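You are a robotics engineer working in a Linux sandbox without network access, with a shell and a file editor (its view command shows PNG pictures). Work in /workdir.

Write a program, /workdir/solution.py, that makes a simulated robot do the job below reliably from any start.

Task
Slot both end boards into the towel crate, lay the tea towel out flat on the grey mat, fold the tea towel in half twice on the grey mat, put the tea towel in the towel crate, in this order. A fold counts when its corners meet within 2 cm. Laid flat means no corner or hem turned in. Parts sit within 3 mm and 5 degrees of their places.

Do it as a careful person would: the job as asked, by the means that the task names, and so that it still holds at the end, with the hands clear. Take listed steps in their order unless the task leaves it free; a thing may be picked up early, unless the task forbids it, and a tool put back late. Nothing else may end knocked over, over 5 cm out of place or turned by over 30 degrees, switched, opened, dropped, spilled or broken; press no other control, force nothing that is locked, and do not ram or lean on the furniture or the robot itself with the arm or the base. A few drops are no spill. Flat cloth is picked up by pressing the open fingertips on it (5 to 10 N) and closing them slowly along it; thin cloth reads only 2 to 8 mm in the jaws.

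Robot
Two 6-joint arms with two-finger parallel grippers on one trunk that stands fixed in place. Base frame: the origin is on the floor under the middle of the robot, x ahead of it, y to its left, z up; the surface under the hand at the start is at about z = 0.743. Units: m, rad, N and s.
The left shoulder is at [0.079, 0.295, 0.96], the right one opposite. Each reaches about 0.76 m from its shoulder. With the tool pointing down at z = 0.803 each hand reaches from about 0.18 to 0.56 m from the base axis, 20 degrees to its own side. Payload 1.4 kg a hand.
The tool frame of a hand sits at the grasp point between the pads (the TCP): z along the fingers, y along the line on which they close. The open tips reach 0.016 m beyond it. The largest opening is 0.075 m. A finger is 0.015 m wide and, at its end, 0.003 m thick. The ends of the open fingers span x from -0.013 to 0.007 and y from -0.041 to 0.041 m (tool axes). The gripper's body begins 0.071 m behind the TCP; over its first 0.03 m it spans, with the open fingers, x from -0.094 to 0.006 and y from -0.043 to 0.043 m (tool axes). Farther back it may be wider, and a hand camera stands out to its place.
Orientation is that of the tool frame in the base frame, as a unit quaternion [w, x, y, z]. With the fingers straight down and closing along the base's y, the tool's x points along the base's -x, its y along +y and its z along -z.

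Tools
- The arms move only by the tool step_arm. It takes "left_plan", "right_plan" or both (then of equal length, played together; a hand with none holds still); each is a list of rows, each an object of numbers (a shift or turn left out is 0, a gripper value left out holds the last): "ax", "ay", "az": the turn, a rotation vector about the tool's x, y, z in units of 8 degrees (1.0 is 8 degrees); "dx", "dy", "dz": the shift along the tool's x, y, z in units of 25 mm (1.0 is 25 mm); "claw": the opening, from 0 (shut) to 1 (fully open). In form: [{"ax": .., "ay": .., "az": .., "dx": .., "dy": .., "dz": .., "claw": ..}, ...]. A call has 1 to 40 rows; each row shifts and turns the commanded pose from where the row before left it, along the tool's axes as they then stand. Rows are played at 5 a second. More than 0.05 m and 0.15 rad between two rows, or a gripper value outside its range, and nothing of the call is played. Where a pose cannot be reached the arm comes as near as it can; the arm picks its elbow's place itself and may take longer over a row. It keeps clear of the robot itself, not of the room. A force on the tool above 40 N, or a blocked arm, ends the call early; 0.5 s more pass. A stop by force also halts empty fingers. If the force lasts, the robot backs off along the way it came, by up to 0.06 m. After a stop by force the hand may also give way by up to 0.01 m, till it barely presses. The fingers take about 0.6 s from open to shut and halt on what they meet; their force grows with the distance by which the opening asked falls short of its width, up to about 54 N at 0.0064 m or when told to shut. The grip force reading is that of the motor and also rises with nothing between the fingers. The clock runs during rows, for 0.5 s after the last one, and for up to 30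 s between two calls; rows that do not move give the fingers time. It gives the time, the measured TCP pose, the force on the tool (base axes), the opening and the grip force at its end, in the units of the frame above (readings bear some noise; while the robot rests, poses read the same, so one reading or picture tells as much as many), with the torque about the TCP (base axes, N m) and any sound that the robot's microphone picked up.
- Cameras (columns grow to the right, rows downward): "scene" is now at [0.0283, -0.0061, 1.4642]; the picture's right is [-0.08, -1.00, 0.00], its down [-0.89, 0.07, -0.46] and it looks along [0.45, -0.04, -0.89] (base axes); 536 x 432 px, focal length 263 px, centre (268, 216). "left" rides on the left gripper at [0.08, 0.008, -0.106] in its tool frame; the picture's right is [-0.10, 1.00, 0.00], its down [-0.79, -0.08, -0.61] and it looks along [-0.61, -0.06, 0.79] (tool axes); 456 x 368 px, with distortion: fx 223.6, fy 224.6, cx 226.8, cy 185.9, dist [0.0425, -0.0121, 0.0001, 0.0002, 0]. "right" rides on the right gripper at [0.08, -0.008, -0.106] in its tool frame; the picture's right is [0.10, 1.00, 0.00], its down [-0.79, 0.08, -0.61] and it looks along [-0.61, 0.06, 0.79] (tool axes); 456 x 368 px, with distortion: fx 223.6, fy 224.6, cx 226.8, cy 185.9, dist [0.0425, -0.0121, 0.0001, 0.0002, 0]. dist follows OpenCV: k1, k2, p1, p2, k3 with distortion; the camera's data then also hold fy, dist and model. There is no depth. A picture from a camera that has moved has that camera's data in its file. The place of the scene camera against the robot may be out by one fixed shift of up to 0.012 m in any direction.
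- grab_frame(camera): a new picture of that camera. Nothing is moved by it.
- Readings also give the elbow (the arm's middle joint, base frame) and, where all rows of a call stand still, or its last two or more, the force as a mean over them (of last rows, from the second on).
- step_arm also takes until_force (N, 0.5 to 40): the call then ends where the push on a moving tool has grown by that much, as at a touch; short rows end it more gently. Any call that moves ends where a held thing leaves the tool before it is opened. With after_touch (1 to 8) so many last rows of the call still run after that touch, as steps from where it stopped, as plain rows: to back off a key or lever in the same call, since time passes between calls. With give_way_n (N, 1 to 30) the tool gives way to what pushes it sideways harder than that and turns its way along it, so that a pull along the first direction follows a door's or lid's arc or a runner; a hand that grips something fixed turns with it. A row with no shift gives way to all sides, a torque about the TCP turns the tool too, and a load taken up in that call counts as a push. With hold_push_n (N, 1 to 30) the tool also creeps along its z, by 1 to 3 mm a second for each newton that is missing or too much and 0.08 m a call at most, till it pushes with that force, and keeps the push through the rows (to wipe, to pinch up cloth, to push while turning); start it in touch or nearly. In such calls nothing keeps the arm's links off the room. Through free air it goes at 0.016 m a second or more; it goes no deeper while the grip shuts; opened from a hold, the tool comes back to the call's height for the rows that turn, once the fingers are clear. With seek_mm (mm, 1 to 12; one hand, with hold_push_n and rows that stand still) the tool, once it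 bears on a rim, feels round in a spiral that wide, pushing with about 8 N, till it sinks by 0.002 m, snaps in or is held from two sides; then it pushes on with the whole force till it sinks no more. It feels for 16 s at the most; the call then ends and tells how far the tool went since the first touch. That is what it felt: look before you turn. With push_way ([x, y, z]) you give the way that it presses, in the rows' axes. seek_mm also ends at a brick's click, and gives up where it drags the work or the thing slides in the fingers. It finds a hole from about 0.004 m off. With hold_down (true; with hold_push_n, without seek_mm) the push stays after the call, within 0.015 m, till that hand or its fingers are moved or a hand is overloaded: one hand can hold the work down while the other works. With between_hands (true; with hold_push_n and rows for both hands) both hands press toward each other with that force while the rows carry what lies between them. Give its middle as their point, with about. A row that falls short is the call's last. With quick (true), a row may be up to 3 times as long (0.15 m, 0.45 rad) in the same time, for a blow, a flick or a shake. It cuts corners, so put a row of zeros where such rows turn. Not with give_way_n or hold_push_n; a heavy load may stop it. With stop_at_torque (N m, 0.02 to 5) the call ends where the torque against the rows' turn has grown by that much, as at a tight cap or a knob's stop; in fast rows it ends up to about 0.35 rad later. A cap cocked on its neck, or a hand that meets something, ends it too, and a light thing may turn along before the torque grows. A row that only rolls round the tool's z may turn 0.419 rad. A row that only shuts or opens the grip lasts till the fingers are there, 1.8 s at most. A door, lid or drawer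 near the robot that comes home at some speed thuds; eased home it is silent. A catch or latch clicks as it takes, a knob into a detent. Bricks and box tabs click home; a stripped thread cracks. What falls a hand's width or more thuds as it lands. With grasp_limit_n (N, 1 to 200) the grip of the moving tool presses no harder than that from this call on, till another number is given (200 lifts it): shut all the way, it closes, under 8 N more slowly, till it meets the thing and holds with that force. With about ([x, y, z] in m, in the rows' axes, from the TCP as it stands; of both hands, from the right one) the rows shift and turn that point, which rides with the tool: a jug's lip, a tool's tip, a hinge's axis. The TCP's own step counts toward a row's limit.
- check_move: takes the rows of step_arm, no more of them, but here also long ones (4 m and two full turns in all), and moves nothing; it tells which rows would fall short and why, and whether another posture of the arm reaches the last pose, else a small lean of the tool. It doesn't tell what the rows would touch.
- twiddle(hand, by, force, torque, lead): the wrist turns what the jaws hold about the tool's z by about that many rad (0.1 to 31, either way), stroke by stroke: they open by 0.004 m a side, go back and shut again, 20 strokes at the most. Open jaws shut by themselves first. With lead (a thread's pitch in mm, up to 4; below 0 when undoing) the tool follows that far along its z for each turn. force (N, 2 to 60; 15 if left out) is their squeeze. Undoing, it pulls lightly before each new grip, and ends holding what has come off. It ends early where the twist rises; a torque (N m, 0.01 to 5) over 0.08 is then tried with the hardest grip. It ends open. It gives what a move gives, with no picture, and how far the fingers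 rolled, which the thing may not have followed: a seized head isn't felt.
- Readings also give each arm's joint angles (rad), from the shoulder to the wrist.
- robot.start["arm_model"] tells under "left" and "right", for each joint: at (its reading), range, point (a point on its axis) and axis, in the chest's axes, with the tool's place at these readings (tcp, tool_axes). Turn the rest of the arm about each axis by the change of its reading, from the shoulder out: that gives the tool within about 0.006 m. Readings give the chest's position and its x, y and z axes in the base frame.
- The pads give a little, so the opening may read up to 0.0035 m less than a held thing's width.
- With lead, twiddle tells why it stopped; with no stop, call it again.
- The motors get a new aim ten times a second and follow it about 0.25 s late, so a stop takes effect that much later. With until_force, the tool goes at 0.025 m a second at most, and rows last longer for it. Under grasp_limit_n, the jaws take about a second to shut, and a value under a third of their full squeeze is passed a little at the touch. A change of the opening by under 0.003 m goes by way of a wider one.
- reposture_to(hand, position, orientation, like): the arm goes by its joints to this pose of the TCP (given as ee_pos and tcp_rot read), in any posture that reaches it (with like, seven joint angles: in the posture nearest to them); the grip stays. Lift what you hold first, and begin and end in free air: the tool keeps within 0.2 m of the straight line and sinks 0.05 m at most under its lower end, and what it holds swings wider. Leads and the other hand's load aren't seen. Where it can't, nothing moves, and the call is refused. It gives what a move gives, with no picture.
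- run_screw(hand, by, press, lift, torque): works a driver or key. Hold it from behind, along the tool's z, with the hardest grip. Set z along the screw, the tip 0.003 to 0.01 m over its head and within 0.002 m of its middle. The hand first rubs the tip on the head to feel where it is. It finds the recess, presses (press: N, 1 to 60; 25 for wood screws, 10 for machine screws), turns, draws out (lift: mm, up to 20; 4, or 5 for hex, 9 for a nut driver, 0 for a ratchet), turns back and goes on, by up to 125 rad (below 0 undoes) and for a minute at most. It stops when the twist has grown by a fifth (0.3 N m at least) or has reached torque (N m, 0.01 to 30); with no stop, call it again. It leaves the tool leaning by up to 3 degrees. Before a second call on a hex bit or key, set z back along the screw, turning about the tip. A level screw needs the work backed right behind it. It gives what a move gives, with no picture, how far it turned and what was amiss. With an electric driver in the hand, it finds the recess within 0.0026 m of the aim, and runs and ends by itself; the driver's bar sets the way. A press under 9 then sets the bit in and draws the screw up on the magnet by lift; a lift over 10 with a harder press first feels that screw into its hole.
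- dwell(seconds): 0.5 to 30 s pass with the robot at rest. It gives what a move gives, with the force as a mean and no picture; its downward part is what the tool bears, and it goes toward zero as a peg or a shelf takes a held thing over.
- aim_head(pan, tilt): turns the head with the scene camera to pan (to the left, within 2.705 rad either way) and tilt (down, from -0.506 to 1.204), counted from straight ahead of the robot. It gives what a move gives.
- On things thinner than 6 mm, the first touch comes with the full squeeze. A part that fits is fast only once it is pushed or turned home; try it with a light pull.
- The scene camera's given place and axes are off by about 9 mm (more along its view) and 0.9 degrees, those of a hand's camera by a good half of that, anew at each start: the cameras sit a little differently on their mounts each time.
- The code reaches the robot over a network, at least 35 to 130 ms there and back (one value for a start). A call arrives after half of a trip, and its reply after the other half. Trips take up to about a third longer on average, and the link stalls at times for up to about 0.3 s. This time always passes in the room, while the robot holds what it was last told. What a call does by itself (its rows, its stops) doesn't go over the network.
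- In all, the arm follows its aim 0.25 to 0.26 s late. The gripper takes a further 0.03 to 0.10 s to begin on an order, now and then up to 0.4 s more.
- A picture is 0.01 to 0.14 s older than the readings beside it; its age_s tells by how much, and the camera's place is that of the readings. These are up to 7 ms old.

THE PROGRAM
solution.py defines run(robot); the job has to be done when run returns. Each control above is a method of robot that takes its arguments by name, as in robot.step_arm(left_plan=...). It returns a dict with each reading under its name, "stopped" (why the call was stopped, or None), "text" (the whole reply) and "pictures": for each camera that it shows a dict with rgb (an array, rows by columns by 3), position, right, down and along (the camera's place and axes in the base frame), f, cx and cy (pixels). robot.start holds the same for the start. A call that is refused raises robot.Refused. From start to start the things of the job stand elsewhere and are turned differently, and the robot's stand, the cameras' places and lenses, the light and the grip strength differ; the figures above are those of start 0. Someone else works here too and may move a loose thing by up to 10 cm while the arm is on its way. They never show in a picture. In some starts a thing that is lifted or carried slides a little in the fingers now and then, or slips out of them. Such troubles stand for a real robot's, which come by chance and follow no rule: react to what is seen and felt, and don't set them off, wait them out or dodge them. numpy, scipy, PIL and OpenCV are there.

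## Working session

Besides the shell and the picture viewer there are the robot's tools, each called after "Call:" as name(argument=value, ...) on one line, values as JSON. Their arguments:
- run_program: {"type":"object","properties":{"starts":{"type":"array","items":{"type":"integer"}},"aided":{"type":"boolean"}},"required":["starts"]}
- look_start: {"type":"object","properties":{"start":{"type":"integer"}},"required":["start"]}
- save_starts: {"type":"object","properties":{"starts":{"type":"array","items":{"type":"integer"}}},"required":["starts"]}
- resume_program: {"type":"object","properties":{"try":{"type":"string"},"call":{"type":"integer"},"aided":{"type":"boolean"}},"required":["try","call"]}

Start 0 reads:
time: 0.0
left_ee_pos: [0.333, 0.2111, 0.9636]
left_tcp_rot: [0.0, 0.001, 1.0, -0.005]
left_wrist_force: [-0.2, -0.1, -1.4]
left_ft_torque: [0.0, 0.0, -0.01]
left_grip_width: 0.0749
left_grip_force: 0.1
left_joint angles: [0.269, 0.216, 0.0, 1.649, 1.272, 1.562, 0.267]
left_elbow: [0.132, 0.2797, 1.2159]
right_ee_pos: [0.2548, -0.0932, 1.0106]
right_tcp_rot: [-0.004, -0.001, 1.0, -0.001]
right_wrist_force: [-0.5, 0.2, -0.8]
right_ft_torque: [-0.01, 0.0, 0.0]
right_grip_width: 0.0748
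right_grip_force: 0.0
right_joint angles: [0.71, 0.18, 0.0, 1.51, 1.459, 1.567, 0.71]
right_elbow: [0.1078, -0.2565, 1.2211]
chest position: [0.0001, 0.0001, 0.96]
chest axes: [[1.0, 0.0, 0.0], [0.0, 1.0, 0.0], [0.0, 0.0, 1.0]]
head pan, tilt: [-0.082, 1.098]
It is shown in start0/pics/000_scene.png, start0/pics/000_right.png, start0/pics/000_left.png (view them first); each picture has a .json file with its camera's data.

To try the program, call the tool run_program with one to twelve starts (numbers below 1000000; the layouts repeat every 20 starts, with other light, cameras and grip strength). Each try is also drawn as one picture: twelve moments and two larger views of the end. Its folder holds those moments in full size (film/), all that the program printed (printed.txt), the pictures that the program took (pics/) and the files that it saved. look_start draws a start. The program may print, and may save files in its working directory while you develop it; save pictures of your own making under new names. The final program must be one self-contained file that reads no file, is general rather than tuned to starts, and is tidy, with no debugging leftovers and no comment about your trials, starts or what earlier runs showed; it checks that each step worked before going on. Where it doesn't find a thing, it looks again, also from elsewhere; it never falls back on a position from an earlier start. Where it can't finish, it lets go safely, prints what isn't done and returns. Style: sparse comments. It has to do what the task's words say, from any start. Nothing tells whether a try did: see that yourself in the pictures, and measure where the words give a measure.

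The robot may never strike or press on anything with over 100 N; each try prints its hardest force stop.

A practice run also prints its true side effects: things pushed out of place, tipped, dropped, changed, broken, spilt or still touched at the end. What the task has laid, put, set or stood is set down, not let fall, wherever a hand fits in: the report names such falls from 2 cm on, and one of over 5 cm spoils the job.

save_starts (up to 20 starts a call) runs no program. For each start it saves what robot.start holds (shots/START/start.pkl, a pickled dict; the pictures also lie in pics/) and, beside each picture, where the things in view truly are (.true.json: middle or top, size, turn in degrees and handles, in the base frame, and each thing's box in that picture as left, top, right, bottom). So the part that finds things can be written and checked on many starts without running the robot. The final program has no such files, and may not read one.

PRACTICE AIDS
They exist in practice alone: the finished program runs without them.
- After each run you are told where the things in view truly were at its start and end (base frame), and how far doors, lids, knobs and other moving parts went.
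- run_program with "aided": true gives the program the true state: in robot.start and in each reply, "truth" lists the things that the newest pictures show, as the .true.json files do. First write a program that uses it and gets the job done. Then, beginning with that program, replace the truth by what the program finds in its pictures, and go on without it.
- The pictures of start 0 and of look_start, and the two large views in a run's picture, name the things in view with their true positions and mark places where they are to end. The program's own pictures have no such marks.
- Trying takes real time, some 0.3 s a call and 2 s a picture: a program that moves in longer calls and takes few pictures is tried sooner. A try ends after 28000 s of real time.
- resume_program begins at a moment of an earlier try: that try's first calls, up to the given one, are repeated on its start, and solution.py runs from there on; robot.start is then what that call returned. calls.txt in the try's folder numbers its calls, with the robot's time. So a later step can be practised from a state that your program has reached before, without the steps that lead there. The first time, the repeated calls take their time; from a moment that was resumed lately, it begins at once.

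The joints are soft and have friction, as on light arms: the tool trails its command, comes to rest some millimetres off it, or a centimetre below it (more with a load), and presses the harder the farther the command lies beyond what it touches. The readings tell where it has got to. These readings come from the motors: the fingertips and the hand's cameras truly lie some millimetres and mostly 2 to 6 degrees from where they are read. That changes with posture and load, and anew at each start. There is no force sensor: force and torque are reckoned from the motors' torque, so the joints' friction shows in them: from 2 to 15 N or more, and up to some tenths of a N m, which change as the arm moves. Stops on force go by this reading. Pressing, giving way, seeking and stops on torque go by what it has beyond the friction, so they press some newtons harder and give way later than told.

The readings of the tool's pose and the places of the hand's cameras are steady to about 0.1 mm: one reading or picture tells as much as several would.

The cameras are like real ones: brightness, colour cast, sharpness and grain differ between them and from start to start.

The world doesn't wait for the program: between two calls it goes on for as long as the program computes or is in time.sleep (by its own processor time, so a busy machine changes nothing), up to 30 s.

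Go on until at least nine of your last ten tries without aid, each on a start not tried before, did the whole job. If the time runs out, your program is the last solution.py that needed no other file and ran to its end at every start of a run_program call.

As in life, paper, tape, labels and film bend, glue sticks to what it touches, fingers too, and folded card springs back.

```bash
cd /workdir && ls -laR . | head -50 && cat start0/pics/*.json; nproc; free -g; python3 --version
```

```text
.:
total 16
drwxr-xr-x  4 agent agent 4096 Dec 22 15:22 .
drwxr-xr-x 22 root  root  4096 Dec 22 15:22 ..
drwxr-xr-x  2 agent agent 4096 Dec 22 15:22 pics
drwxr-xr-x  3 agent agent 4096 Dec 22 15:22 start0

./pics:
total 8
drwxr-xr-x 2 agent agent 4096 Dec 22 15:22 .
drwxr-xr-x 4 agent agent 4096 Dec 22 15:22 ..

./start0:
total 12
drwxr-xr-x 3 agent agent 4096 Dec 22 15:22 .
drwxr-xr-x 4 agent agent 4096 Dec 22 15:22 ..
drwxr-xr-x 2 agent agent 4096 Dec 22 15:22 pics

./start0/pics:
total 752
drwxr-xr-x 2 agent agent   4096 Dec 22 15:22 .
drwxr-xr-x 3 agent agent   4096 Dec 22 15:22 ..
-rw-r--r-- 1 agent agent    276 Jan  1  1970 000_left.json
-rw-r--r-- 1 agent agent 204889 Jan  1  1970 000_left.png
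-rw-r--r-- 1 agent agent    275 Jan  1  1970 000_right.json
-rw-r--r-- 1 agent agent 222699 Jan  1  1970 000_right.png
-rw-r--r-- 1 agent agent    199 Jan  1  1970 000_scene.json
-rw-r--r-- 1 agent agent 311795 Jan  1  1970 000_scene.png
{"position": [0.2533, 0.2203, 1.0705], "right": [0.0979, 0.9952, -0.0105], "down": [0.7879, -0.0711, 0.6118], "along": [0.608, -0.0682, -0.791], "f": 223.6, "cx": 226.8, "cy": 185.9, "fy": 224.6, "dist": [0.0425, -0.0121, 0.0001, 0.0002, 0], "model": "radial", "age_s": 0.037}{"position": [0.176, -0.1011, 1.1188], "right": [-0.0998, 0.995, -0.0005], "down": [0.793, 0.0799, 0.6039], "along": [0.6009, 0.0598, -0.7971], "f": 223.6, "cx": 226.8, "cy": 185.9, "fy": 224.6, "dist": [0.0425, -0.0121, 0.0001, 0.0002, 0], "model": "radial", "age_s": 0.034}{"position": [0.0283, -0.0061, 1.4642], "right": [-0.0815, -0.9967, 0.0], "down": [-0.8875, 0.0725, -0.455], "along": [0.4535, -0.0371, -0.8905], "f": 263.2, "cx": 268.0, "cy": 216.0, "age_s": 0.032}2
               total        used        free      shared  buff/cache   available
Mem:               3           0           3           0           0           3
Swap:              0           0           0
Python 3.13.15
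```

View /workdir/start0/pics/000_scene.png

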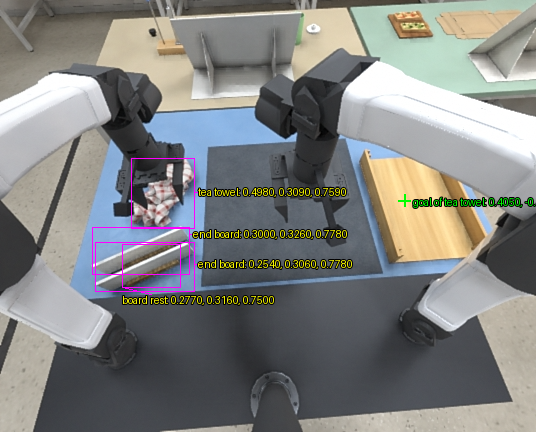

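View /workdir/start0/pics/000_right.png

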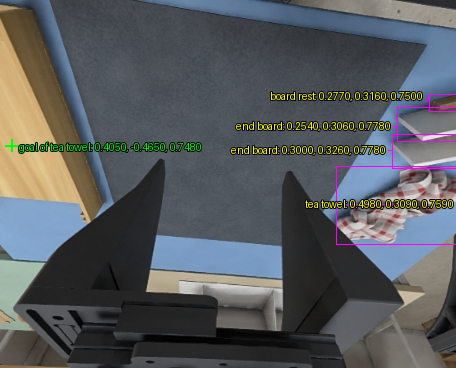

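View /workdir/start0/pics/000_left.png

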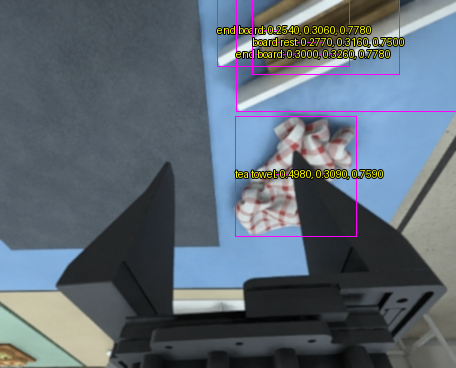

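Call:
save_starts(starts=[0,1,2,3,4,5,6,7,8,9,10,11,12,13,14,15,16,17,18,19])

```text
shots/0: start.pkl, pics/000_scene.true.json, pics/000_right.true.json, pics/000_left.true.json
shots/1: start.pkl, pics/000_scene.true.json, pics/000_right.true.json, pics/000_left.true.json
shots/2: start.pkl, pics/000_scene.true.json, pics/000_right.true.json, pics/000_left.true.json
shots/3: start.pkl, pics/000_scene.true.json, pics/000_right.true.json, pics/000_left.true.json
shots/4: start.pkl, pics/000_scene.true.json, pics/000_right.true.json, pics/000_left.true.json
shots/5: start.pkl, pics/000_scene.true.json, pics/000_right.true.json, pics/000_left.true.json
shots/6: start.pkl, pics/000_scene.true.json, pics/000_right.true.json, pics/000_left.true.json
shots/7: start.pkl, pics/000_scene.true.json, pics/000_right.true.json, pics/000_left.true.json
shots/8: start.pkl, pics/000_scene.true.json, pics/000_right.true.json, pics/000_left.true.json
shots/9: start.pkl, pics/000_scene.true.json, pics/000_right.true.json, pics/000_left.true.json
shots/10: start.pkl, pics/000_scene.true.json, pics/000_right.true.json, pics/000_left.true.json
shots/11: start.pkl, pics/000_scene.true.json, pics/000_right.true.json, pics/000_left.true.json
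shots/12: start.pkl, pics/000_scene.true.json, pics/000_right.true.json, pics/000_left.true.json
shots/13: start.pkl, pics/000_scene.true.json, pics/000_right.true.json, pics/000_left.true.json
shots/14: start.pkl, pics/000_scene.true.json, pics/000_right.true.json, pics/000_left.true.json
shots/15: start.pkl, pics/000_scene.true.json, pics/000_right.true.json, pics/000_left.true.json
shots/16: start.pkl, pics/000_scene.true.json, pics/000_right.true.json, pics/000_left.true.json
shots/17: start.pkl, pics/000_scene.true.json, pics/000_right.true.json, pics/000_left.true.json
shots/18: start.pkl, pics/000_scene.true.json, pics/000_right.true.json, pics/000_left.true.json
shots/19: start.pkl, pics/000_scene.true.json, pics/000_right.true.json, pics/000_left.true.json
```

```bash
cd /workdir && ls shots/0 shots/0/pics && cat shots/0/pics/000_scene.true.json && python3 -c "
import pickle,pprint
d=pickle.load(open('shots/0/start.pkl','rb'))
for k,v in d.items():
    if k=='pictures':
        for c,p in v.items(): print(c,{a:(b if a!='rgb' else b.shape) for a,b in p.items()})
    else: print(k, repr(v))
"; pip list 2>/dev/null
```

```text
shots/0:
pics
start.pkl

shots/0/pics:
000_left.json
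000_left.png
000_left.true.json
000_right.json
000_right.png
000_right.true.json
000_scene.json
000_scene.png
000_scene.true.json
{"time_s": 0.0, "things": [{"name": "end board", "centre": [0.254, 0.306, 0.778], "size": [0.234, 0.008, 0.066], "yaw": -67.0, "tilt": 0, "foot_top_z": [0.745, 0.811], "box": [95, 242, 194, 291]}, {"name": "end board", "centre": [0.3, 0.326, 0.778], "size": [0.234, 0.008, 0.066], "yaw": -67.0, "tilt": 0, "foot_top_z": [0.745, 0.811], "box": [92, 227, 189, 274]}, {"name": "tea towel", "centre": [0.498, 0.309, 0.759], "corners": [[0.407, 0.394, 0.744], [0.403, 0.274, 0.741], [0.64, 0.245, 0.745], [0.616, 0.364, 0.744]], "top_z": 0.798, "own_corners": [[0.451, 0.386, 0.741], [0.403, 0.274, 0.741], [0.595, 0.3, 0.741], [0.554, 0.376, 0.741]], "lies_open": 0.24, "box": [131, 158, 194, 228]}, {"name": "grey mat", "top": [0.445, -0.07, 0.743], "size": [0.49, 0.49], "yaw": -90.0}, {"name": "towel crate", "top": [0.405, -0.465, 0.748], "size": [0.228, 0.302], "yaw": -90.0}, {"name": "board rest", "centre": [0.277, 0.316, 0.75], "size": [0.14, 0.08, 0.02], "yaw": -67.0, "tilt": 0, "foot_top_z": [0.74, 0.76], "box": [122, 244, 180, 287]}]}stopped None
text 'time: 0.0\nleft_ee_pos: [0.333, 0.2111, 0.9636]\nleft_tcp_rot: [0.0, 0.001, 1.0, -0.005]\nleft_wrist_force: [-0.2, -0.1, -1.4]\nleft_ft_torque: [0.0, 0.0, -0.01]\nleft_grip_width: 0.0749\nleft_grip_force: 0.1\nleft_joint angles: [0.269, 0.216, 0.0, 1.649, 1.272, 1.562, 0.267]\nleft_elbow: [0.132, 0.2797, 1.2159]\nright_ee_pos: [0.2548, -0.0932, 1.0106]\nright_tcp_rot: [-0.004, -0.001, 1.0, -0.001]\nright_wrist_force: [-0.5, 0.2, -0.8]\nright_ft_torque: [-0.01, 0.0, 0.0]\nright_grip_width: 0.0748\nright_grip_force: 0.0\nright_joint angles: [0.71, 0.18, 0.0, 1.51, 1.459, 1.567, 0.71]\nright_elbow: [0.1078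, -0.2565, 1.2211]\nchest position: [0.0001, 0.0001, 0.96]\nchest axes: [[1.0, 0.0, 0.0], [0.0, 1.0, 0.0], [0.0, 0.0, 1.0]]\nhead pan, tilt: [-0.082, 1.098]'
time 0.0
left_ee_pos [0.333, 0.2111, 0.9636]
left_tcp_rot [0.0, 0.001, 1.0, -0.005]
left_wrist_force [-0.2, -0.1, -1.4]
left_ft_torque [0.0, 0.0, -0.01]
left_grip_width 0.0749
left_grip_force 0.1
left_joint angles [0.269, 0.216, 0.0, 1.649, 1.272, 1.562, 0.267]
left_elbow [0.132, 0.2797, 1.2159]
right_ee_pos [0.2548, -0.0932, 1.0106]
right_tcp_rot [-0.004, -0.001, 1.0, -0.001]
right_wrist_force [-0.5, 0.2, -0.8]
right_ft_torque [-0.01, 0.0, 0.0]
right_grip_width 0.0748
right_grip_force 0.0
right_joint angles [0.71, 0.18, 0.0, 1.51, 1.459, 1.567, 0.71]
right_elbow [0.1078, -0.2565, 1.2211]
chest position [0.0001, 0.0001, 0.96]
chest axes [[1.0, 0.0, 0.0], [0.0, 1.0, 0.0], [0.0, 0.0, 1.0]]
head pan, tilt [-0.082, 1.098]
scene {'position': array([ 0.0283, -0.0061,  1.4642]), 'right': array([-0.0815, -0.9967,  0.    ]), 'down': array([-0.8875,  0.0725, -0.455 ]), 'along': array([ 0.4535, -0.0371, -0.8905]), 'f': 263.2, 'cx': 268.0, 'cy': 216.0, 'age_s': 0.032, 'rgb': (432, 536, 3)}
right {'position': array([ 0.176 , -0.1011,  1.1188]), 'right': array([-9.98e-02,  9.95e-01, -5.00e-04]), 'down': array([0.793 , 0.0799, 0.6039]), 'along': array([ 0.6009,  0.0598, -0.7971]), 'f': 223.6, 'cx': 226.8, 'cy': 185.9, 'fy': 224.6, 'dist': array([ 0.0425, -0.0121,  0.0001,  0.0002,  0.    ]), 'model': 'radial', 'age_s': 0.034, 'rgb': (368, 456, 3)}
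left {'position': array([0.2533, 0.2203, 1.0705]), 'right': array([ 0.0979,  0.9952, -0.0105]), 'down': array([ 0.7879, -0.0711,  0.6118]), 'along': array([ 0.608 , -0.0682, -0.791 ]), 'f': 223.6, 'cx': 226.8, 'cy': 185.9, 'fy': 224.6, 'dist': array([ 0.0425, -0.0121,  0.0001,  0.0002,  0.    ]), 'model': 'radial', 'age_s': 0.037, 'rgb': (368, 456, 3)}
arm_model {'left': {'at': [0.26896, 0.21625, 0.0, 1.64969, 1.27252, 1.56137, 0.26773], 'range': [[-2.58309, 3.01942], [-1.53589, 2.05949], [0.0, 0.0], [0.03491, 3.05433], [-1.53589, 1.53589], [0.03491, 3.10669], [-2.05949, 2.05949]], 'point': [[0.06, 0.3, -0.0409], [0.0793, 0.2947, 0.0], [0.0793, 0.2947, 0.0], [0.1339, 0.2796, 0.2579], [0.3767, 0.2127, 0.244], [0.415, 0.2022, 0.1701], [0.3769, 0.2123, 0.1347]], 'axis': [[0.0, 0.0, -1.0], [0.2657, 0.9641, 0.0], [0.0, 0.0, 0.0], [0.2657, 0.9641, 0.0], [0.2657, 0.9641, 0.0], [0.964, -0.2657, 0.0033], [-0.0007, 0.0099, 1.0]], 'slides': [False, False, False, False, False, False, False], 'tcp': [0.333, 0.211, 0.0037], 'tool_axes': [[-1.0, 0.0012, -0.0007], [0.0012, 1.0, -0.0099], [0.0007, -0.0099, -1.0]]}, 'right': {'at': [0.71105, 0.17994, 0.0, 1.50884, 1.45962, 1.56661, 0.70965], 'range': [[-2.58309, 3.01942], [-1.53589, 2.05949], [0.0, 0.0], [0.03491, 3.05433], [-1.53589, 1.53589], [0.03491, 3.10669], [-2.05949, 2.05949]], 'point': [[0.06, -0.3, -0.0409], [0.0751, -0.2869, 0.0], [0.0751, -0.2869, 0.0], [0.1109, -0.2561, 0.2597], [0.3006, -0.0927, 0.2905], [0.3302, -0.0673, 0.2162], [0.3, -0.0931, 0.1812]], 'axis': [[0.0, 0.0, 1.0], [-0.6527, 0.7576, 0.0], [0.0, 0.0, 0.0], [-0.6527, 0.7576, 0.0], [-0.6527, 0.7576, 0.0], [-0.7576, -0.6526, 0.0069], [-0.008, -0.0014, -1.0]], 'slides': [False, False, False, False, False, False, False], 'tcp': [0.2549, -0.0933, 0.0505], 'tool_axes':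 [[-1.0, -0.0014, 0.008], [-0.0014, 1.0, -0.0014], [-0.008, -0.0014, -1.0]]}}
```

```bash
cd /workdir && mkdir -p tmp && python3 -c "
from PIL import Image
for k in range(2):
    W=Image.new('RGB',(536*3,432*3))
    for i in range(9):
        W.paste(Image.open(f'shots/{k*9+i+1}/pics/000_scene.png'),((i%3)*536,(i//3)*432))
    W.save(f'tmp/m{k}.png')
"
```

```text
(no output)
```

View /workdir/tmp/m0.png

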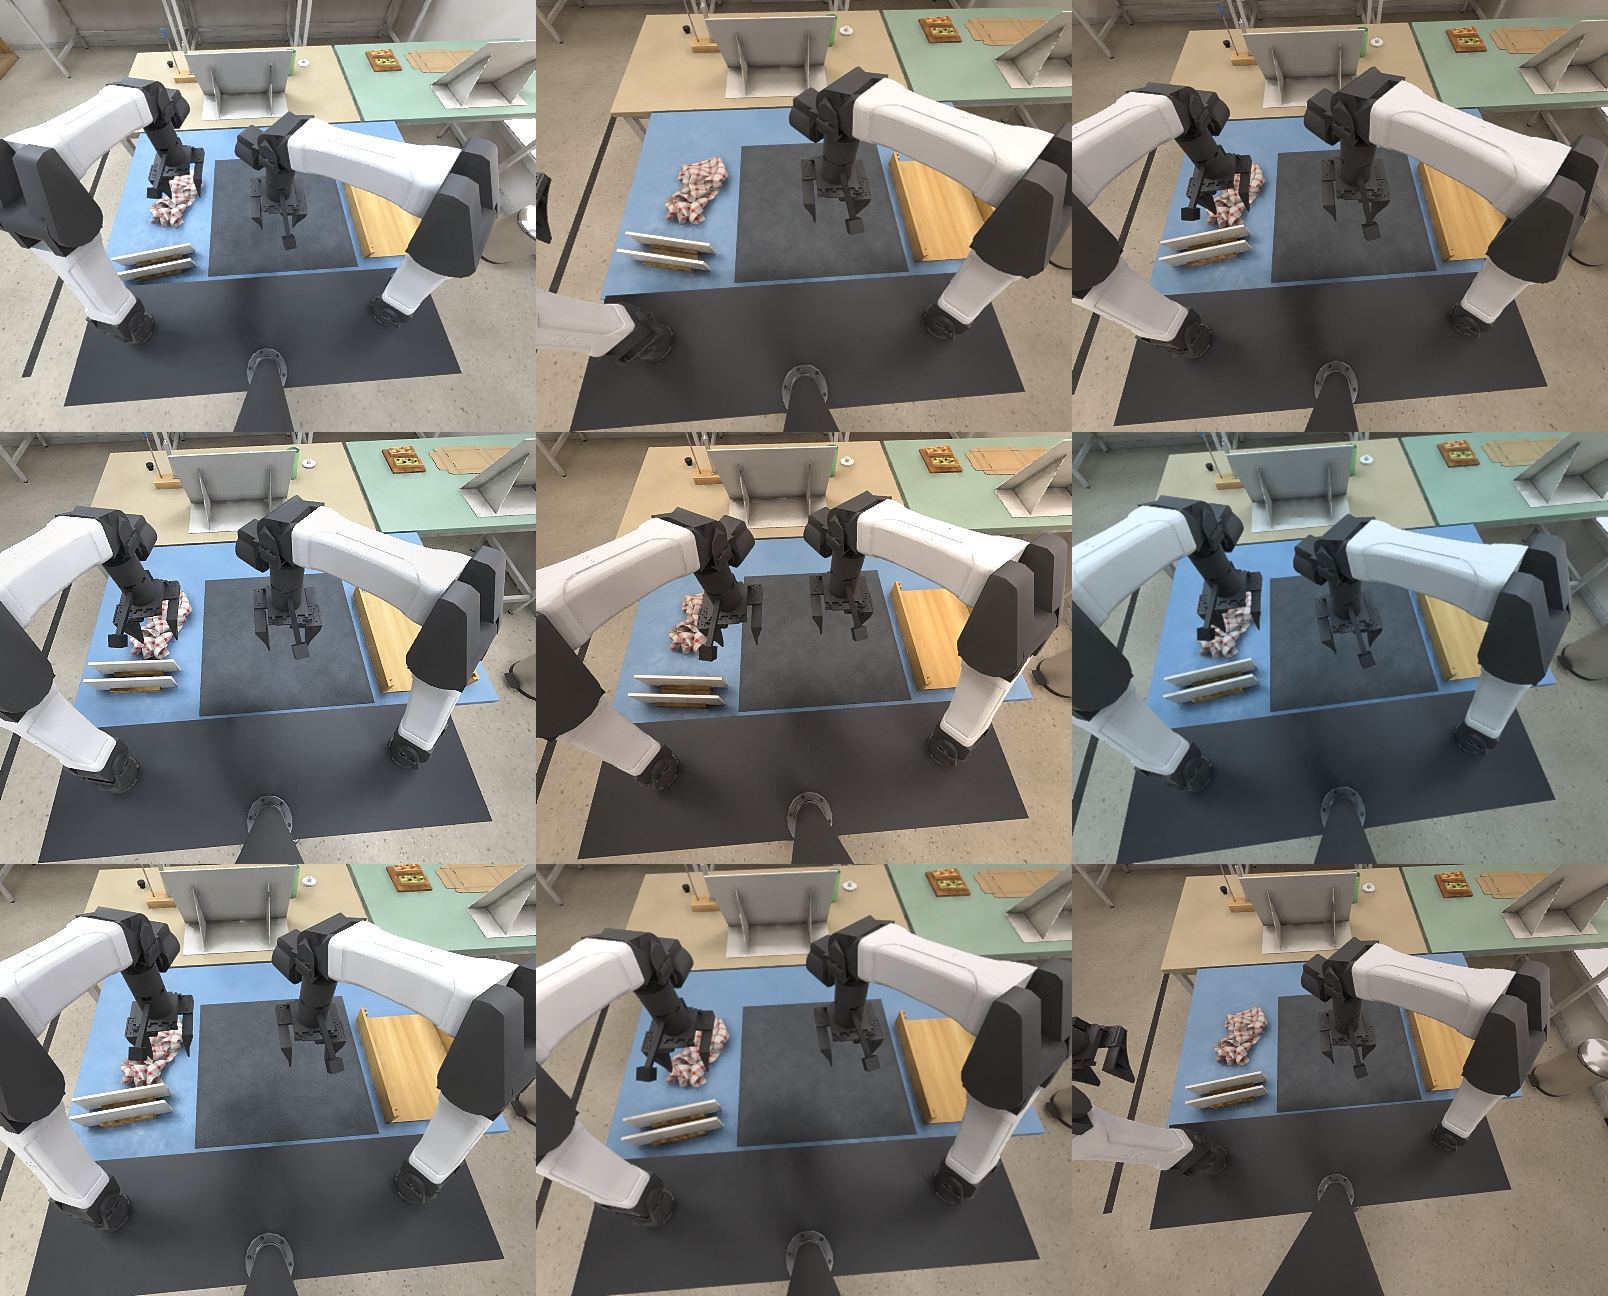

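View /workdir/tmp/m1.png

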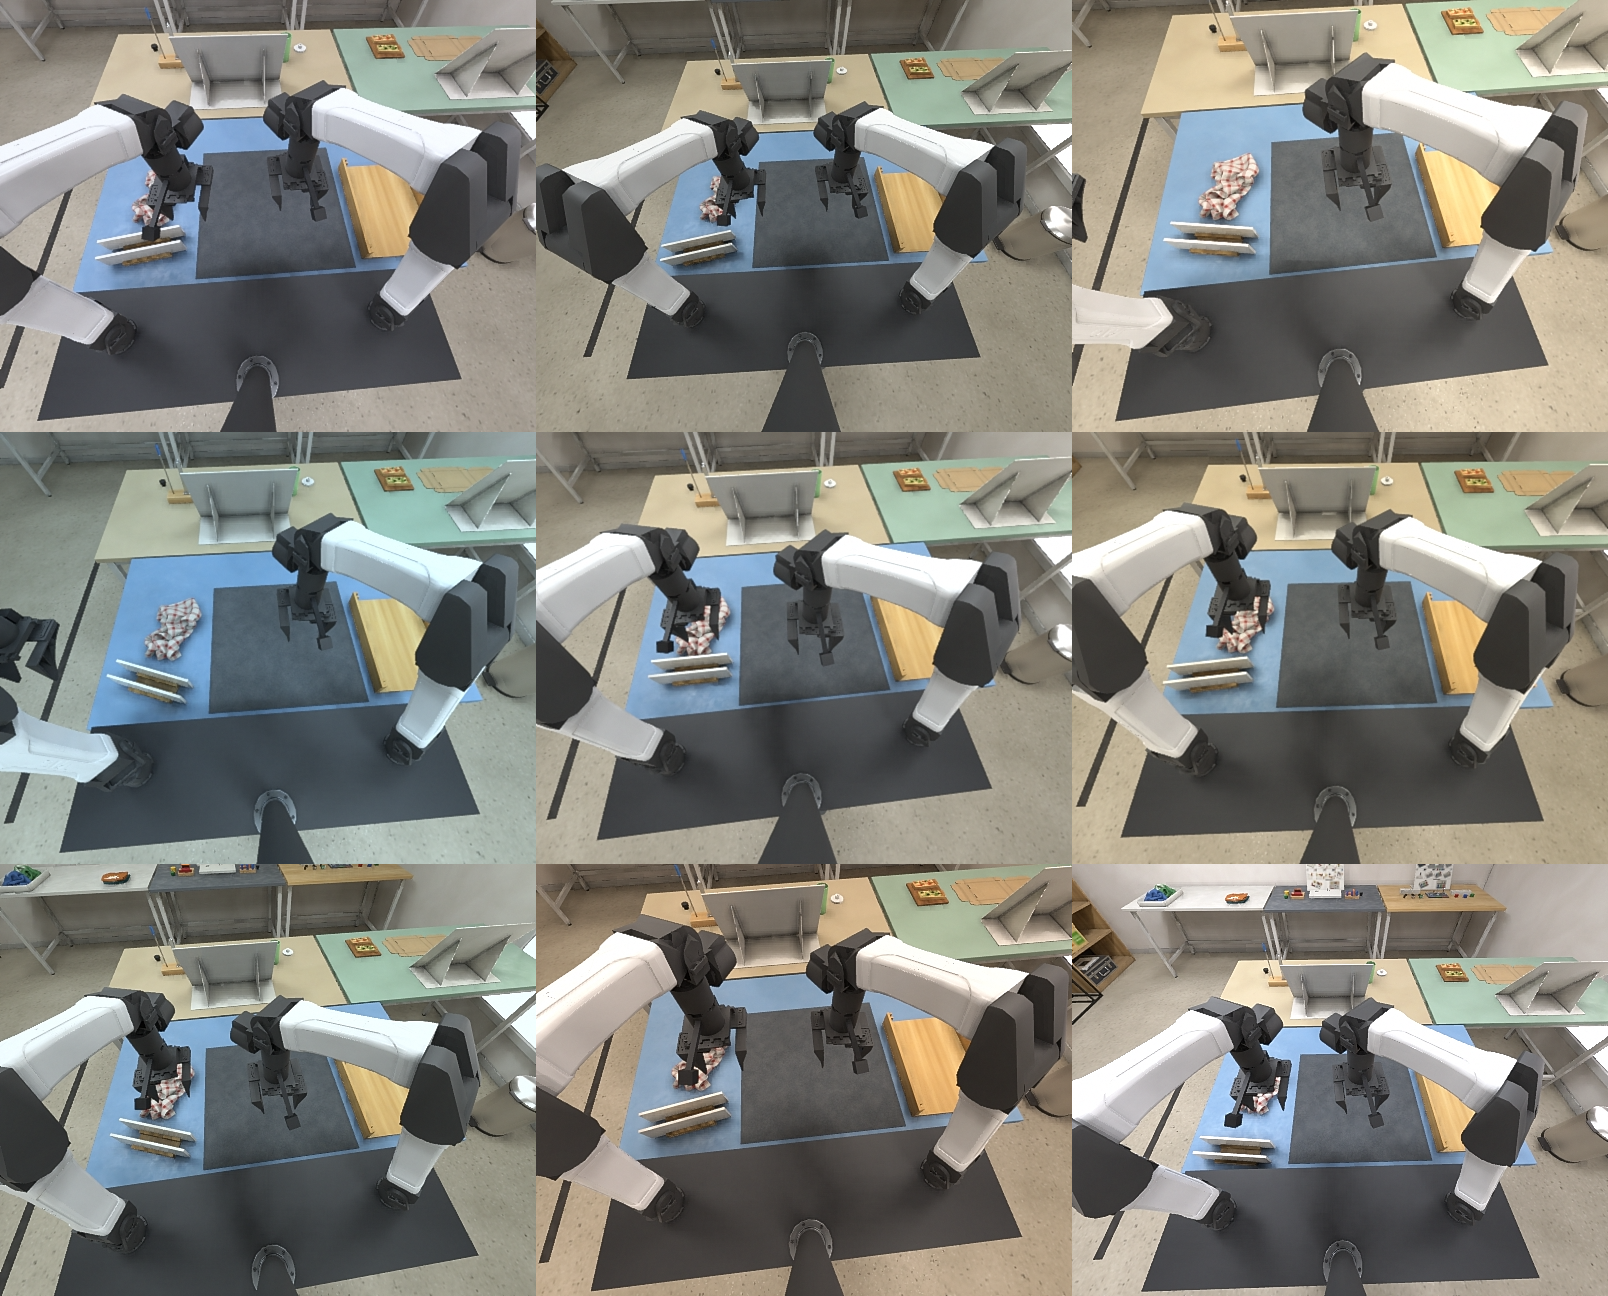

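```bash
cd /workdir && python3 -c "
import json,pickle
for s in range(20):
    d=pickle.load(open(f'shots/{s}/start.pkl','rb'))
    print('---',s,d['left_ee_pos'],d['right_ee_pos'],d['head pan, tilt'],d['chest position'],d['pictures']['scene']['f'],d['pictures']['left']['f'])
    for t in json.load(open(f'shots/{s}/pics/000_scene.true.json'))['things']:
        t.pop('box',0); t.pop('corners',0)
        print(list(t.values()))
"; python3 -c "import cv2,scipy,numpy;print(cv2.__version__,scipy.__version__,numpy.__version__)"; python3 -c "import torch" ; python3 -c "import mujoco"; python3 -c "import matplotlib"; which gcc g++ cc
```

```text
--- 0 [0.333, 0.2111, 0.9636] [0.2548, -0.0932, 1.0106] [-0.082, 1.098] [0.0001, 0.0001, 0.96] 263.2 223.6
['end board', [0.254, 0.306, 0.778], [0.234, 0.008, 0.066], -67.0, 0, [0.745, 0.811]]
['end board', [0.3, 0.326, 0.778], [0.234, 0.008, 0.066], -67.0, 0, [0.745, 0.811]]
['tea towel', [0.498, 0.309, 0.759], 0.798, [[0.451, 0.386, 0.741], [0.403, 0.274, 0.741], [0.595, 0.3, 0.741], [0.554, 0.376, 0.741]], 0.24]
['grey mat', [0.445, -0.07, 0.743], [0.49, 0.49], -90.0]
['towel crate', [0.405, -0.465, 0.748], [0.228, 0.302], -90.0]
['board rest', [0.277, 0.316, 0.75], [0.14, 0.08, 0.02], -67.0, 0, [0.74, 0.76]]
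--- 1 [0.3743, 0.1918, 0.9634] [0.2669, -0.0559, 0.9633] [-0.059, 1.089] [0.0002, 0.0002, 0.9599] 218.3 223.6
['end board', [0.223, 0.329, 0.778], [0.234, 0.008, 0.066], -82.0, 0, [0.745, 0.811]]
['end board', [0.273, 0.336, 0.778], [0.234, 0.008, 0.066], -82.0, 0, [0.745, 0.811]]
['tea towel', [0.498, 0.309, 0.759], 0.798, [[0.451, 0.386, 0.741], [0.403, 0.274, 0.741], [0.595, 0.3, 0.741], [0.554, 0.376, 0.741]], 0.24]
['grey mat', [0.445, -0.07, 0.743], [0.49, 0.49], -90.0]
['towel crate', [0.405, -0.465, 0.748], [0.228, 0.302], -90.0]
['board rest', [0.248, 0.332, 0.75], [0.14, 0.08, 0.02], -82.0, 0, [0.74, 0.76]]
--- 2 [0.241, 0.4891, 1.0223] [0.2653, -0.0719, 0.9898] [-0.072, 1.098] [0.0002, -0.0, 0.9599] 260.1 223.6
['end board', [0.265, 0.355, 0.778], [0.234, 0.008, 0.066], -102.0, 0, [0.745, 0.811]]
['end board', [0.314, 0.344, 0.778], [0.234, 0.008, 0.066], -102.0, 0, [0.745, 0.811]]
['tea towel', [0.498, 0.309, 0.759], 0.798, [[0.451, 0.386, 0.741], [0.403, 0.274, 0.741], [0.595, 0.3, 0.741], [0.554, 0.376, 0.741]], 0.24]
['grey mat', [0.445, -0.07, 0.743], [0.49, 0.49], -90.0]
['towel crate', [0.405, -0.465, 0.748], [0.228, 0.302], -90.0]
['board rest', [0.29, 0.35, 0.75], [0.14, 0.08, 0.02], -102.0, 0, [0.74, 0.76]]
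--- 3 [0.3301, 0.2179, 0.9629] [0.2671, -0.0639, 1.0117] [-0.07, 1.096] [-0.0, 0.0, 0.96] 245.3 223.6
['end board', [0.29, 0.353, 0.778], [0.234, 0.008, 0.066], -81.0, 0, [0.745, 0.811]]
['end board', [0.339, 0.36, 0.778], [0.234, 0.008, 0.066], -81.0, 0, [0.745, 0.811]]
['tea towel', [0.498, 0.309, 0.759], 0.798, [[0.451, 0.386, 0.741], [0.403, 0.274, 0.741], [0.595, 0.3, 0.741], [0.554, 0.376, 0.741]], 0.24]
['grey mat', [0.445, -0.07, 0.743], [0.49, 0.49], -90.0]
['towel crate', [0.405, -0.465, 0.748], [0.228, 0.302], -90.0]
['board rest', [0.315, 0.357, 0.75], [0.14, 0.08, 0.02], -81.0, 0, [0.74, 0.76]]
--- 4 [0.3296, 0.2198, 0.9637] [0.2693, -0.0528, 0.993] [-0.07, 1.091] [0.0, -0.0001, 0.9599] 267.2 223.6
['end board', [0.297, 0.355, 0.778], [0.234, 0.008, 0.066], -92.0, 0, [0.745, 0.811]]
['end board', [0.347, 0.353, 0.778], [0.234, 0.008, 0.066], -92.0, 0, [0.745, 0.811]]
['tea towel', [0.498, 0.309, 0.759], 0.798, [[0.451, 0.386, 0.741], [0.403, 0.274, 0.741], [0.595, 0.3, 0.741], [0.554, 0.376, 0.741]], 0.24]
['grey mat', [0.445, -0.07, 0.743], [0.49, 0.49], -90.0]
['towel crate', [0.405, -0.465, 0.748], [0.228, 0.302], -90.0]
['board rest', [0.322, 0.354, 0.75], [0.14, 0.08, 0.02], -92.0, 0, [0.74, 0.76]]
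--- 5 [0.3048, 0.1344, 0.9638] [0.3206, -0.0912, 0.9634] [-0.07, 1.098] [-0.0, -0.0001, 0.9603] 257.0 223.6
['end board', [0.237, 0.328, 0.778], [0.234, 0.008, 0.066], -96.0, 0, [0.745, 0.811]]
['end board', [0.287, 0.323, 0.778], [0.234, 0.008, 0.066], -96.0, 0, [0.745, 0.811]]
['tea towel', [0.498, 0.309, 0.759], 0.798, [[0.451, 0.386, 0.741], [0.403, 0.274, 0.741], [0.595, 0.3, 0.741], [0.554, 0.376, 0.741]], 0.24]
['grey mat', [0.445, -0.07, 0.743], [0.49, 0.49], -90.0]
['towel crate', [0.405, -0.465, 0.748], [0.228, 0.302], -90.0]
['board rest', [0.262, 0.326, 0.75], [0.14, 0.08, 0.02], -96.0, 0, [0.74, 0.76]]
['towel crate', [0.405, -0.465, 0.77], [0.252, 0.358, 0.06], -90.0, 0, [0.74, 0.8]]
--- 6 [0.3508, 0.1857, 0.9634] [0.2692, -0.0528, 0.9634] [-0.12, 1.107] [0.0001, -0.0001, 0.9599] 251.3 223.6
['end board', [0.275, 0.32, 0.778], [0.234, 0.008, 0.066], -83.0, 0, [0.745, 0.811]]
['end board', [0.324, 0.327, 0.778], [0.234, 0.008, 0.066], -83.0, 0, [0.745, 0.811]]
['tea towel', [0.498, 0.309, 0.759], 0.798, [[0.451, 0.386, 0.741], [0.403, 0.274, 0.741], [0.595, 0.3, 0.741], [0.554, 0.376, 0.741]], 0.24]
['grey mat', [0.445, -0.07, 0.743], [0.49, 0.49], -90.0]
['towel crate', [0.405, -0.465, 0.748], [0.228, 0.302], -90.0]
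['board rest', [0.3, 0.324, 0.75], [0.14, 0.08, 0.02], -83.0, 0, [0.74, 0.76]]
--- 7 [0.355, 0.176, 0.9633] [0.3154, -0.1126, 0.9635] [-0.08, 1.096] [0.0001, -0.0, 0.9599] 272.8 223.6
['end board', [0.298, 0.356, 0.778], [0.234, 0.008, 0.066], -84.0, 0, [0.745, 0.811]]
['end board', [0.348, 0.361, 0.778], [0.234, 0.008, 0.066], -84.0, 0, [0.745, 0.811]]
['tea towel', [0.498, 0.309, 0.759], 0.798, [[0.451, 0.386, 0.741], [0.403, 0.274, 0.741], [0.595, 0.3, 0.741], [0.554, 0.376, 0.741]], 0.24]
['grey mat', [0.445, -0.07, 0.743], [0.49, 0.49], -90.0]
['towel crate', [0.405, -0.465, 0.748], [0.228, 0.302], -90.0]
['board rest', [0.323, 0.358, 0.75], [0.14, 0.08, 0.02], -84.0, 0, [0.74, 0.76]]
['towel crate', [0.405, -0.465, 0.77], [0.252, 0.358, 0.06], -90.0, 0, [0.74, 0.8]]
--- 8 [0.3251, 0.2282, 0.9634] [0.3184, -0.1058, 0.9635] [-0.082, 1.103] [-0.0, -0.0001, 0.9599] 265.4 223.6
['end board', [0.242, 0.327, 0.778], [0.234, 0.008, 0.066], -81.0, 0, [0.745, 0.811]]
['end board', [0.292, 0.335, 0.778], [0.234, 0.008, 0.066], -81.0, 0, [0.745, 0.811]]
['tea towel', [0.498, 0.309, 0.759], 0.798, [[0.451, 0.386, 0.741], [0.403, 0.274, 0.741], [0.595, 0.3, 0.741], [0.554, 0.376, 0.741]], 0.24]
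['grey mat', [0.445, -0.07, 0.743], [0.49, 0.49], -90.0]
['towel crate', [0.405, -0.465, 0.748], [0.228, 0.302], -90.0]
['board rest', [0.267, 0.331, 0.75], [0.14, 0.08, 0.02], -81.0, 0, [0.74, 0.76]]
['towel crate', [0.405, -0.465, 0.77], [0.252, 0.358, 0.06], -90.0, 0, [0.74, 0.8]]
--- 9 [0.2442, 0.4852, 0.9921] [0.2655, -0.0615, 0.9639] [-0.094, 1.201] [-0.0001, 0.0002, 0.9601] 220.3 223.6
['end board', [0.255, 0.318, 0.778], [0.234, 0.008, 0.066], -82.0, 0, [0.745, 0.811]]
['end board', [0.305, 0.325, 0.778], [0.234, 0.008, 0.066], -82.0, 0, [0.745, 0.811]]
['tea towel', [0.498, 0.309, 0.759], 0.798, [[0.451, 0.386, 0.741], [0.403, 0.274, 0.741], [0.595, 0.3, 0.741], [0.554, 0.376, 0.741]], 0.24]
['grey mat', [0.445, -0.07, 0.743], [0.49, 0.49], -90.0]
['towel crate', [0.405, -0.465, 0.748], [0.228, 0.302], -90.0]
['board rest', [0.28, 0.322, 0.75], [0.14, 0.08, 0.02], -82.0, 0, [0.74, 0.76]]
--- 10 [0.2971, 0.1493, 0.9652] [0.3129, -0.119, 0.9633] [-0.084, 1.103] [0.0001, -0.0001, 0.9601] 233.8 223.6
['end board', [0.281, 0.323, 0.778], [0.234, 0.008, 0.066], -82.0, 0, [0.745, 0.811]]
['end board', [0.33, 0.33, 0.778], [0.234, 0.008, 0.066], -82.0, 0, [0.745, 0.811]]
['tea towel', [0.498, 0.309, 0.759], 0.798, [[0.451, 0.386, 0.741], [0.403, 0.274, 0.741], [0.595, 0.3, 0.741], [0.554, 0.376, 0.741]], 0.24]
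['grey mat', [0.445, -0.07, 0.743], [0.49, 0.49], -90.0]
['towel crate', [0.405, -0.465, 0.748], [0.228, 0.302], -90.0]
['board rest', [0.305, 0.326, 0.75], [0.14, 0.08, 0.02], -82.0, 0, [0.74, 0.76]]
['towel crate', [0.405, -0.465, 0.77], [0.252, 0.358, 0.06], -90.0, 0, [0.74, 0.8]]
--- 11 [0.3025, 0.141, 0.9637] [0.3109, -0.1203, 0.9636] [-0.059, 1.086] [-0.0, -0.0001, 0.9601] 205.5 223.6
['end board', [0.248, 0.348, 0.778], [0.234, 0.008, 0.066], -80.0, 0, [0.745, 0.811]]
['end board', [0.298, 0.357, 0.778], [0.234, 0.008, 0.066], -80.0, 0, [0.745, 0.811]]
['tea towel', [0.498, 0.309, 0.759], 0.798, [[0.451, 0.386, 0.741], [0.403, 0.274, 0.741], [0.595, 0.3, 0.741], [0.554, 0.376, 0.741]], 0.24]
['grey mat', [0.445, -0.07, 0.743], [0.49, 0.49], -90.0]
['towel crate', [0.405, -0.465, 0.748], [0.228, 0.302], -90.0]
['board rest', [0.273, 0.352, 0.75], [0.14, 0.08, 0.02], -80.0, 0, [0.74, 0.76]]
['towel crate', [0.405, -0.465, 0.77], [0.252, 0.358, 0.06], -90.0, 0, [0.74, 0.8]]
--- 12 [0.2435, 0.4869, 1.0207] [0.2657, -0.0642, 0.9957] [-0.106, 1.105] [-0.0001, -0.0001, 0.96] 251.5 223.6
['end board', [0.289, 0.331, 0.778], [0.234, 0.008, 0.066], -100.0, 0, [0.745, 0.811]]
['end board', [0.338, 0.322, 0.778], [0.234, 0.008, 0.066], -100.0, 0, [0.745, 0.811]]
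['tea towel', [0.498, 0.309, 0.759], 0.798, [[0.451, 0.386, 0.741], [0.403, 0.274, 0.741], [0.595, 0.3, 0.741], [0.554, 0.376, 0.741]], 0.24]
['grey mat', [0.445, -0.07, 0.743], [0.49, 0.49], -90.0]
['towel crate', [0.405, -0.465, 0.748], [0.228, 0.302], -90.0]
['board rest', [0.314, 0.326, 0.75], [0.14, 0.08, 0.02], -100.0, 0, [0.74, 0.76]]
--- 13 [0.2411, 0.4887, 1.0017] [0.3203, -0.1002, 0.9634] [-0.063, 1.094] [-0.0, 0.0001, 0.9601] 238.2 223.6
['end board', [0.277, 0.35, 0.778], [0.234, 0.008, 0.066], -110.0, 0, [0.745, 0.811]]
['end board', [0.324, 0.333, 0.778], [0.234, 0.008, 0.066], -110.0, 0, [0.745, 0.811]]
['tea towel', [0.498, 0.309, 0.759], 0.798, [[0.451, 0.386, 0.741], [0.403, 0.274, 0.741], [0.595, 0.3, 0.741], [0.554, 0.376, 0.741]], 0.24]
['grey mat', [0.445, -0.07, 0.743], [0.49, 0.49], -90.0]
['towel crate', [0.405, -0.465, 0.748], [0.228, 0.302], -90.0]
['board rest', [0.301, 0.342, 0.75], [0.14, 0.08, 0.02], -110.0, 0, [0.74, 0.76]]
['towel crate', [0.405, -0.465, 0.77], [0.252, 0.358, 0.06], -90.0, 0, [0.74, 0.8]]
--- 14 [0.3293, 0.2173, 0.9628] [0.2653, -0.0613, 0.9641] [-0.11, 1.105] [-0.0001, -0.0, 0.96] 227.5 223.6
['end board', [0.302, 0.314, 0.778], [0.234, 0.008, 0.066], -90.0, 0, [0.745, 0.811]]
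['end board', [0.352, 0.315, 0.778], [0.234, 0.008, 0.066], -90.0, 0, [0.745, 0.811]]
['tea towel', [0.498, 0.309, 0.759], 0.798, [[0.451, 0.386, 0.741], [0.403, 0.274, 0.741], [0.595, 0.3, 0.741], [0.554, 0.376, 0.741]], 0.24]
['grey mat', [0.445, -0.07, 0.743], [0.49, 0.49], -90.0]
['towel crate', [0.405, -0.465, 0.748], [0.228, 0.302], -90.0]
['board rest', [0.327, 0.315, 0.75], [0.14, 0.08, 0.02], -90.0, 0, [0.74, 0.76]]
--- 15 [0.3398, 0.2024, 0.9637] [0.3225, -0.0842, 0.9632] [-0.037, 1.091] [0.0, 0.0001, 0.96] 235.7 223.6
['end board', [0.276, 0.369, 0.778], [0.234, 0.008, 0.066], -85.0, 0, [0.745, 0.811]]
['end board', [0.326, 0.374, 0.778], [0.234, 0.008, 0.066], -85.0, 0, [0.745, 0.811]]
['tea towel', [0.498, 0.309, 0.759], 0.798, [[0.451, 0.386, 0.741], [0.403, 0.274, 0.741], [0.595, 0.3, 0.741], [0.554, 0.376, 0.741]], 0.24]
['grey mat', [0.445, -0.07, 0.743], [0.49, 0.49], -90.0]
['towel crate', [0.405, -0.465, 0.748], [0.228, 0.302], -90.0]
['board rest', [0.301, 0.372, 0.75], [0.14, 0.08, 0.02], -85.0, 0, [0.74, 0.76]]
['towel crate', [0.405, -0.465, 0.77], [0.252, 0.358, 0.06], -90.0, 0, [0.74, 0.8]]
--- 16 [0.3396, 0.2022, 0.9629] [0.2683, -0.0573, 0.9635] [-0.124, 0.99] [-0.0002, -0.0001, 0.9601] 226.4 223.6
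['end board', [0.285, 0.325, 0.778], [0.234, 0.008, 0.066], -110.0, 0, [0.745, 0.811]]
['end board', [0.332, 0.309, 0.778], [0.234, 0.008, 0.066], -110.0, 0, [0.745, 0.811]]
['tea towel', [0.498, 0.309, 0.759], 0.798, [[0.451, 0.386, 0.741], [0.403, 0.274, 0.741], [0.595, 0.3, 0.741], [0.554, 0.376, 0.741]], 0.24]
['grey mat', [0.445, -0.07, 0.743], [0.49, 0.49], -90.0]
['towel crate', [0.405, -0.465, 0.748], [0.228, 0.302], -90.0]
['board rest', [0.309, 0.317, 0.75], [0.14, 0.08, 0.02], -110.0, 0, [0.74, 0.76]]
--- 17 [0.3009, 0.1441, 1.0151] [0.3152, -0.1079, 0.9637] [-0.093, 1.096] [-0.0, 0.0001, 0.9601] 245.1 223.6
['end board', [0.269, 0.319, 0.778], [0.234, 0.008, 0.066], -80.0, 0, [0.745, 0.811]]
['end board', [0.318, 0.328, 0.778], [0.234, 0.008, 0.066], -80.0, 0, [0.745, 0.811]]
['tea towel', [0.498, 0.309, 0.759], 0.798, [[0.451, 0.386, 0.741], [0.403, 0.274, 0.741], [0.595, 0.3, 0.741], [0.554, 0.376, 0.741]], 0.24]
['grey mat', [0.445, -0.07, 0.743], [0.49, 0.49], -90.0]
['towel crate', [0.405, -0.465, 0.748], [0.228, 0.302], -90.0]
['board rest', [0.294, 0.323, 0.75], [0.14, 0.08, 0.02], -80.0, 0, [0.74, 0.76]]
['towel crate', [0.405, -0.465, 0.77], [0.252, 0.358, 0.06], -90.0, 0, [0.74, 0.8]]
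--- 18 [0.2793, 0.1843, 1.0129] [0.2693, -0.0503, 1.0058] [-0.026, 0.963] [-0.0, 0.0001, 0.9602] 208.3 223.6
['end board', [0.217, 0.347, 0.778], [0.234, 0.008, 0.066], -95.0, 0, [0.745, 0.811]]
['end board', [0.267, 0.343, 0.778], [0.234, 0.008, 0.066], -95.0, 0, [0.745, 0.811]]
['tea towel', [0.498, 0.309, 0.759], 0.798, [[0.451, 0.386, 0.741], [0.403, 0.274, 0.741], [0.595, 0.3, 0.741], [0.554, 0.376, 0.741]], 0.24]
['grey mat', [0.445, -0.07, 0.743], [0.49, 0.49], -90.0]
['towel crate', [0.405, -0.465, 0.748], [0.228, 0.302], -90.0]
['board rest', [0.242, 0.345, 0.75], [0.14, 0.08, 0.02], -95.0, 0, [0.74, 0.76]]
--- 19 [0.3489, 0.1891, 0.9636] [0.3135, -0.1037, 0.9634] [-0.051, 0.979] [-0.0, -0.0, 0.9601] 200.2 223.6
['end board', [0.251, 0.337, 0.778], [0.234, 0.008, 0.066], -95.0, 0, [0.745, 0.811]]
['end board', [0.301, 0.332, 0.778], [0.234, 0.008, 0.066], -95.0, 0, [0.745, 0.811]]
['tea towel', [0.498, 0.309, 0.759], 0.798, [[0.451, 0.386, 0.741], [0.403, 0.274, 0.741], [0.595, 0.3, 0.741], [0.554, 0.376, 0.741]], 0.24]
['grey mat', [0.445, -0.07, 0.743], [0.49, 0.49], -90.0]
['towel crate', [0.405, -0.465, 0.748], [0.228, 0.302], -90.0]
['board rest', [0.276, 0.335, 0.75], [0.14, 0.08, 0.02], -95.0, 0, [0.74, 0.76]]
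['towel crate', [0.405, -0.465, 0.77], [0.252, 0.358, 0.06], -90.0, 0, [0.74, 0.8]]
4.12.0 1.16.1 2.3.5Traceback (most recent call last):
  File "<string>", line 1, in <module>
    import torch
ModuleNotFoundError: No module named 'torch'
Traceback (most recent call last):
  File "<string>", line 1, in <module>
    import matplotlib
ModuleNotFoundError: No module named 'matplotlib'
which: no gcc in (/usr/local/sbin:/usr/local/bin:/usr/sbin:/usr/bin:/sbin:/bin)
which: no g++ in (/usr/local/sbin:/usr/local/bin:/usr/sbin:/usr/bin:/sbin:/bin)
which: no cc in (/usr/local/sbin:/usr/local/bin:/usr/sbin:/usr/bin:/sbin:/bin)
```

```bash
cd /workdir && python3 -c "
import importlib.metadata as m
print(sorted((d.metadata['Name'],d.version) for d in m.distributions()))"
cat > solution.py <<'EOF'
import numpy as np, pickle, time
from scipy.spatial.transform import Rotation as Rot

def run(robot):
    log=[]
    def show(tag,r):
        print(tag,'t',r['time'],'wall',round(time.time()-t0,1),r['stopped'],list(r.get('pictures',{}).keys()))
        for h in('left','right'):
            if h+'_ee_pos' in r: print('   ',h,r[h+'_ee_pos'],r[h+'_tcp_rot'],r[h+'_wrist_force'],r[h+'_grip_width'],r[h+'_joint angles'])
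        log.append((tag,r))
    t0=time.time()
    print([a for a in dir(robot) if not a.startswith('_')])
    show('start',robot.start)
    print(robot.start.get('truth'))
    r=robot.step_arm(left_plan=[{}]); show('zero',r); print(r['text']); print(r.keys())
    r=robot.step_arm(left_plan=[{}]); show('zero',r)
    r=robot.step_arm(left_plan=[{'dy':1,'dx':-1,'dz':0.5}]*4); show('move',r); print(r['text'])
    r=robot.step_arm(left_plan=[{}]); show('zero',r)
    r=robot.step_arm(left_plan=[{}]); show('zero',r)
    for i in range(6):
        r=robot.step_arm(left_plan=[{'dy':-0.08}]); show('2mm',r)
    r=robot.grab_frame(camera='left'); print(r['text'], r.keys()); log.append(('pic',r))
    r=robot.check_move(right_plan=[{'dy':-14,'dx':-5}]); print(r['text'], r.keys())
    r=robot.check_move(right_plan=[{'dy':-14,'dx':-25}]); print(r)
    r=robot.step_arm(right_plan=[{'dy':-1.45,'dx':-0.7,'dz':0.3}]*10); show('move',r)
    r=robot.grab_frame(camera='right'); log.append(('pic',r))
    r=robot.step_arm(right_plan=[{'dx':0.8,'dz':1}]*4); show('move',r)
    r=robot.grab_frame(camera='right'); log.append(('pic',r))
    r=robot.grab_frame(camera='scene'); log.append(('pic',r))
    r=robot.dwell(seconds=10); show('dwell',r)
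    pickle.dump(log,open('log.pkl','wb'))
EOF
```

```text
[('PyOpenGL', '3.1.10'), ('absl-py', '2.2.2'), ('etils', '1.12.0'), ('fsspec', '2024.12.0'), ('glfw', '2.10.0'), ('importlib_resources', '6.4.4'), ('mujoco', '3.10.0'), ('numpy', '2.3.5'), ('opencv-python-headless', '4.12.0.88'), ('pillow', '12.3.0'), ('scipy', '1.16.1'), ('typing_extensions', '4.15.0'), ('zipp', '3.21.0')]
```

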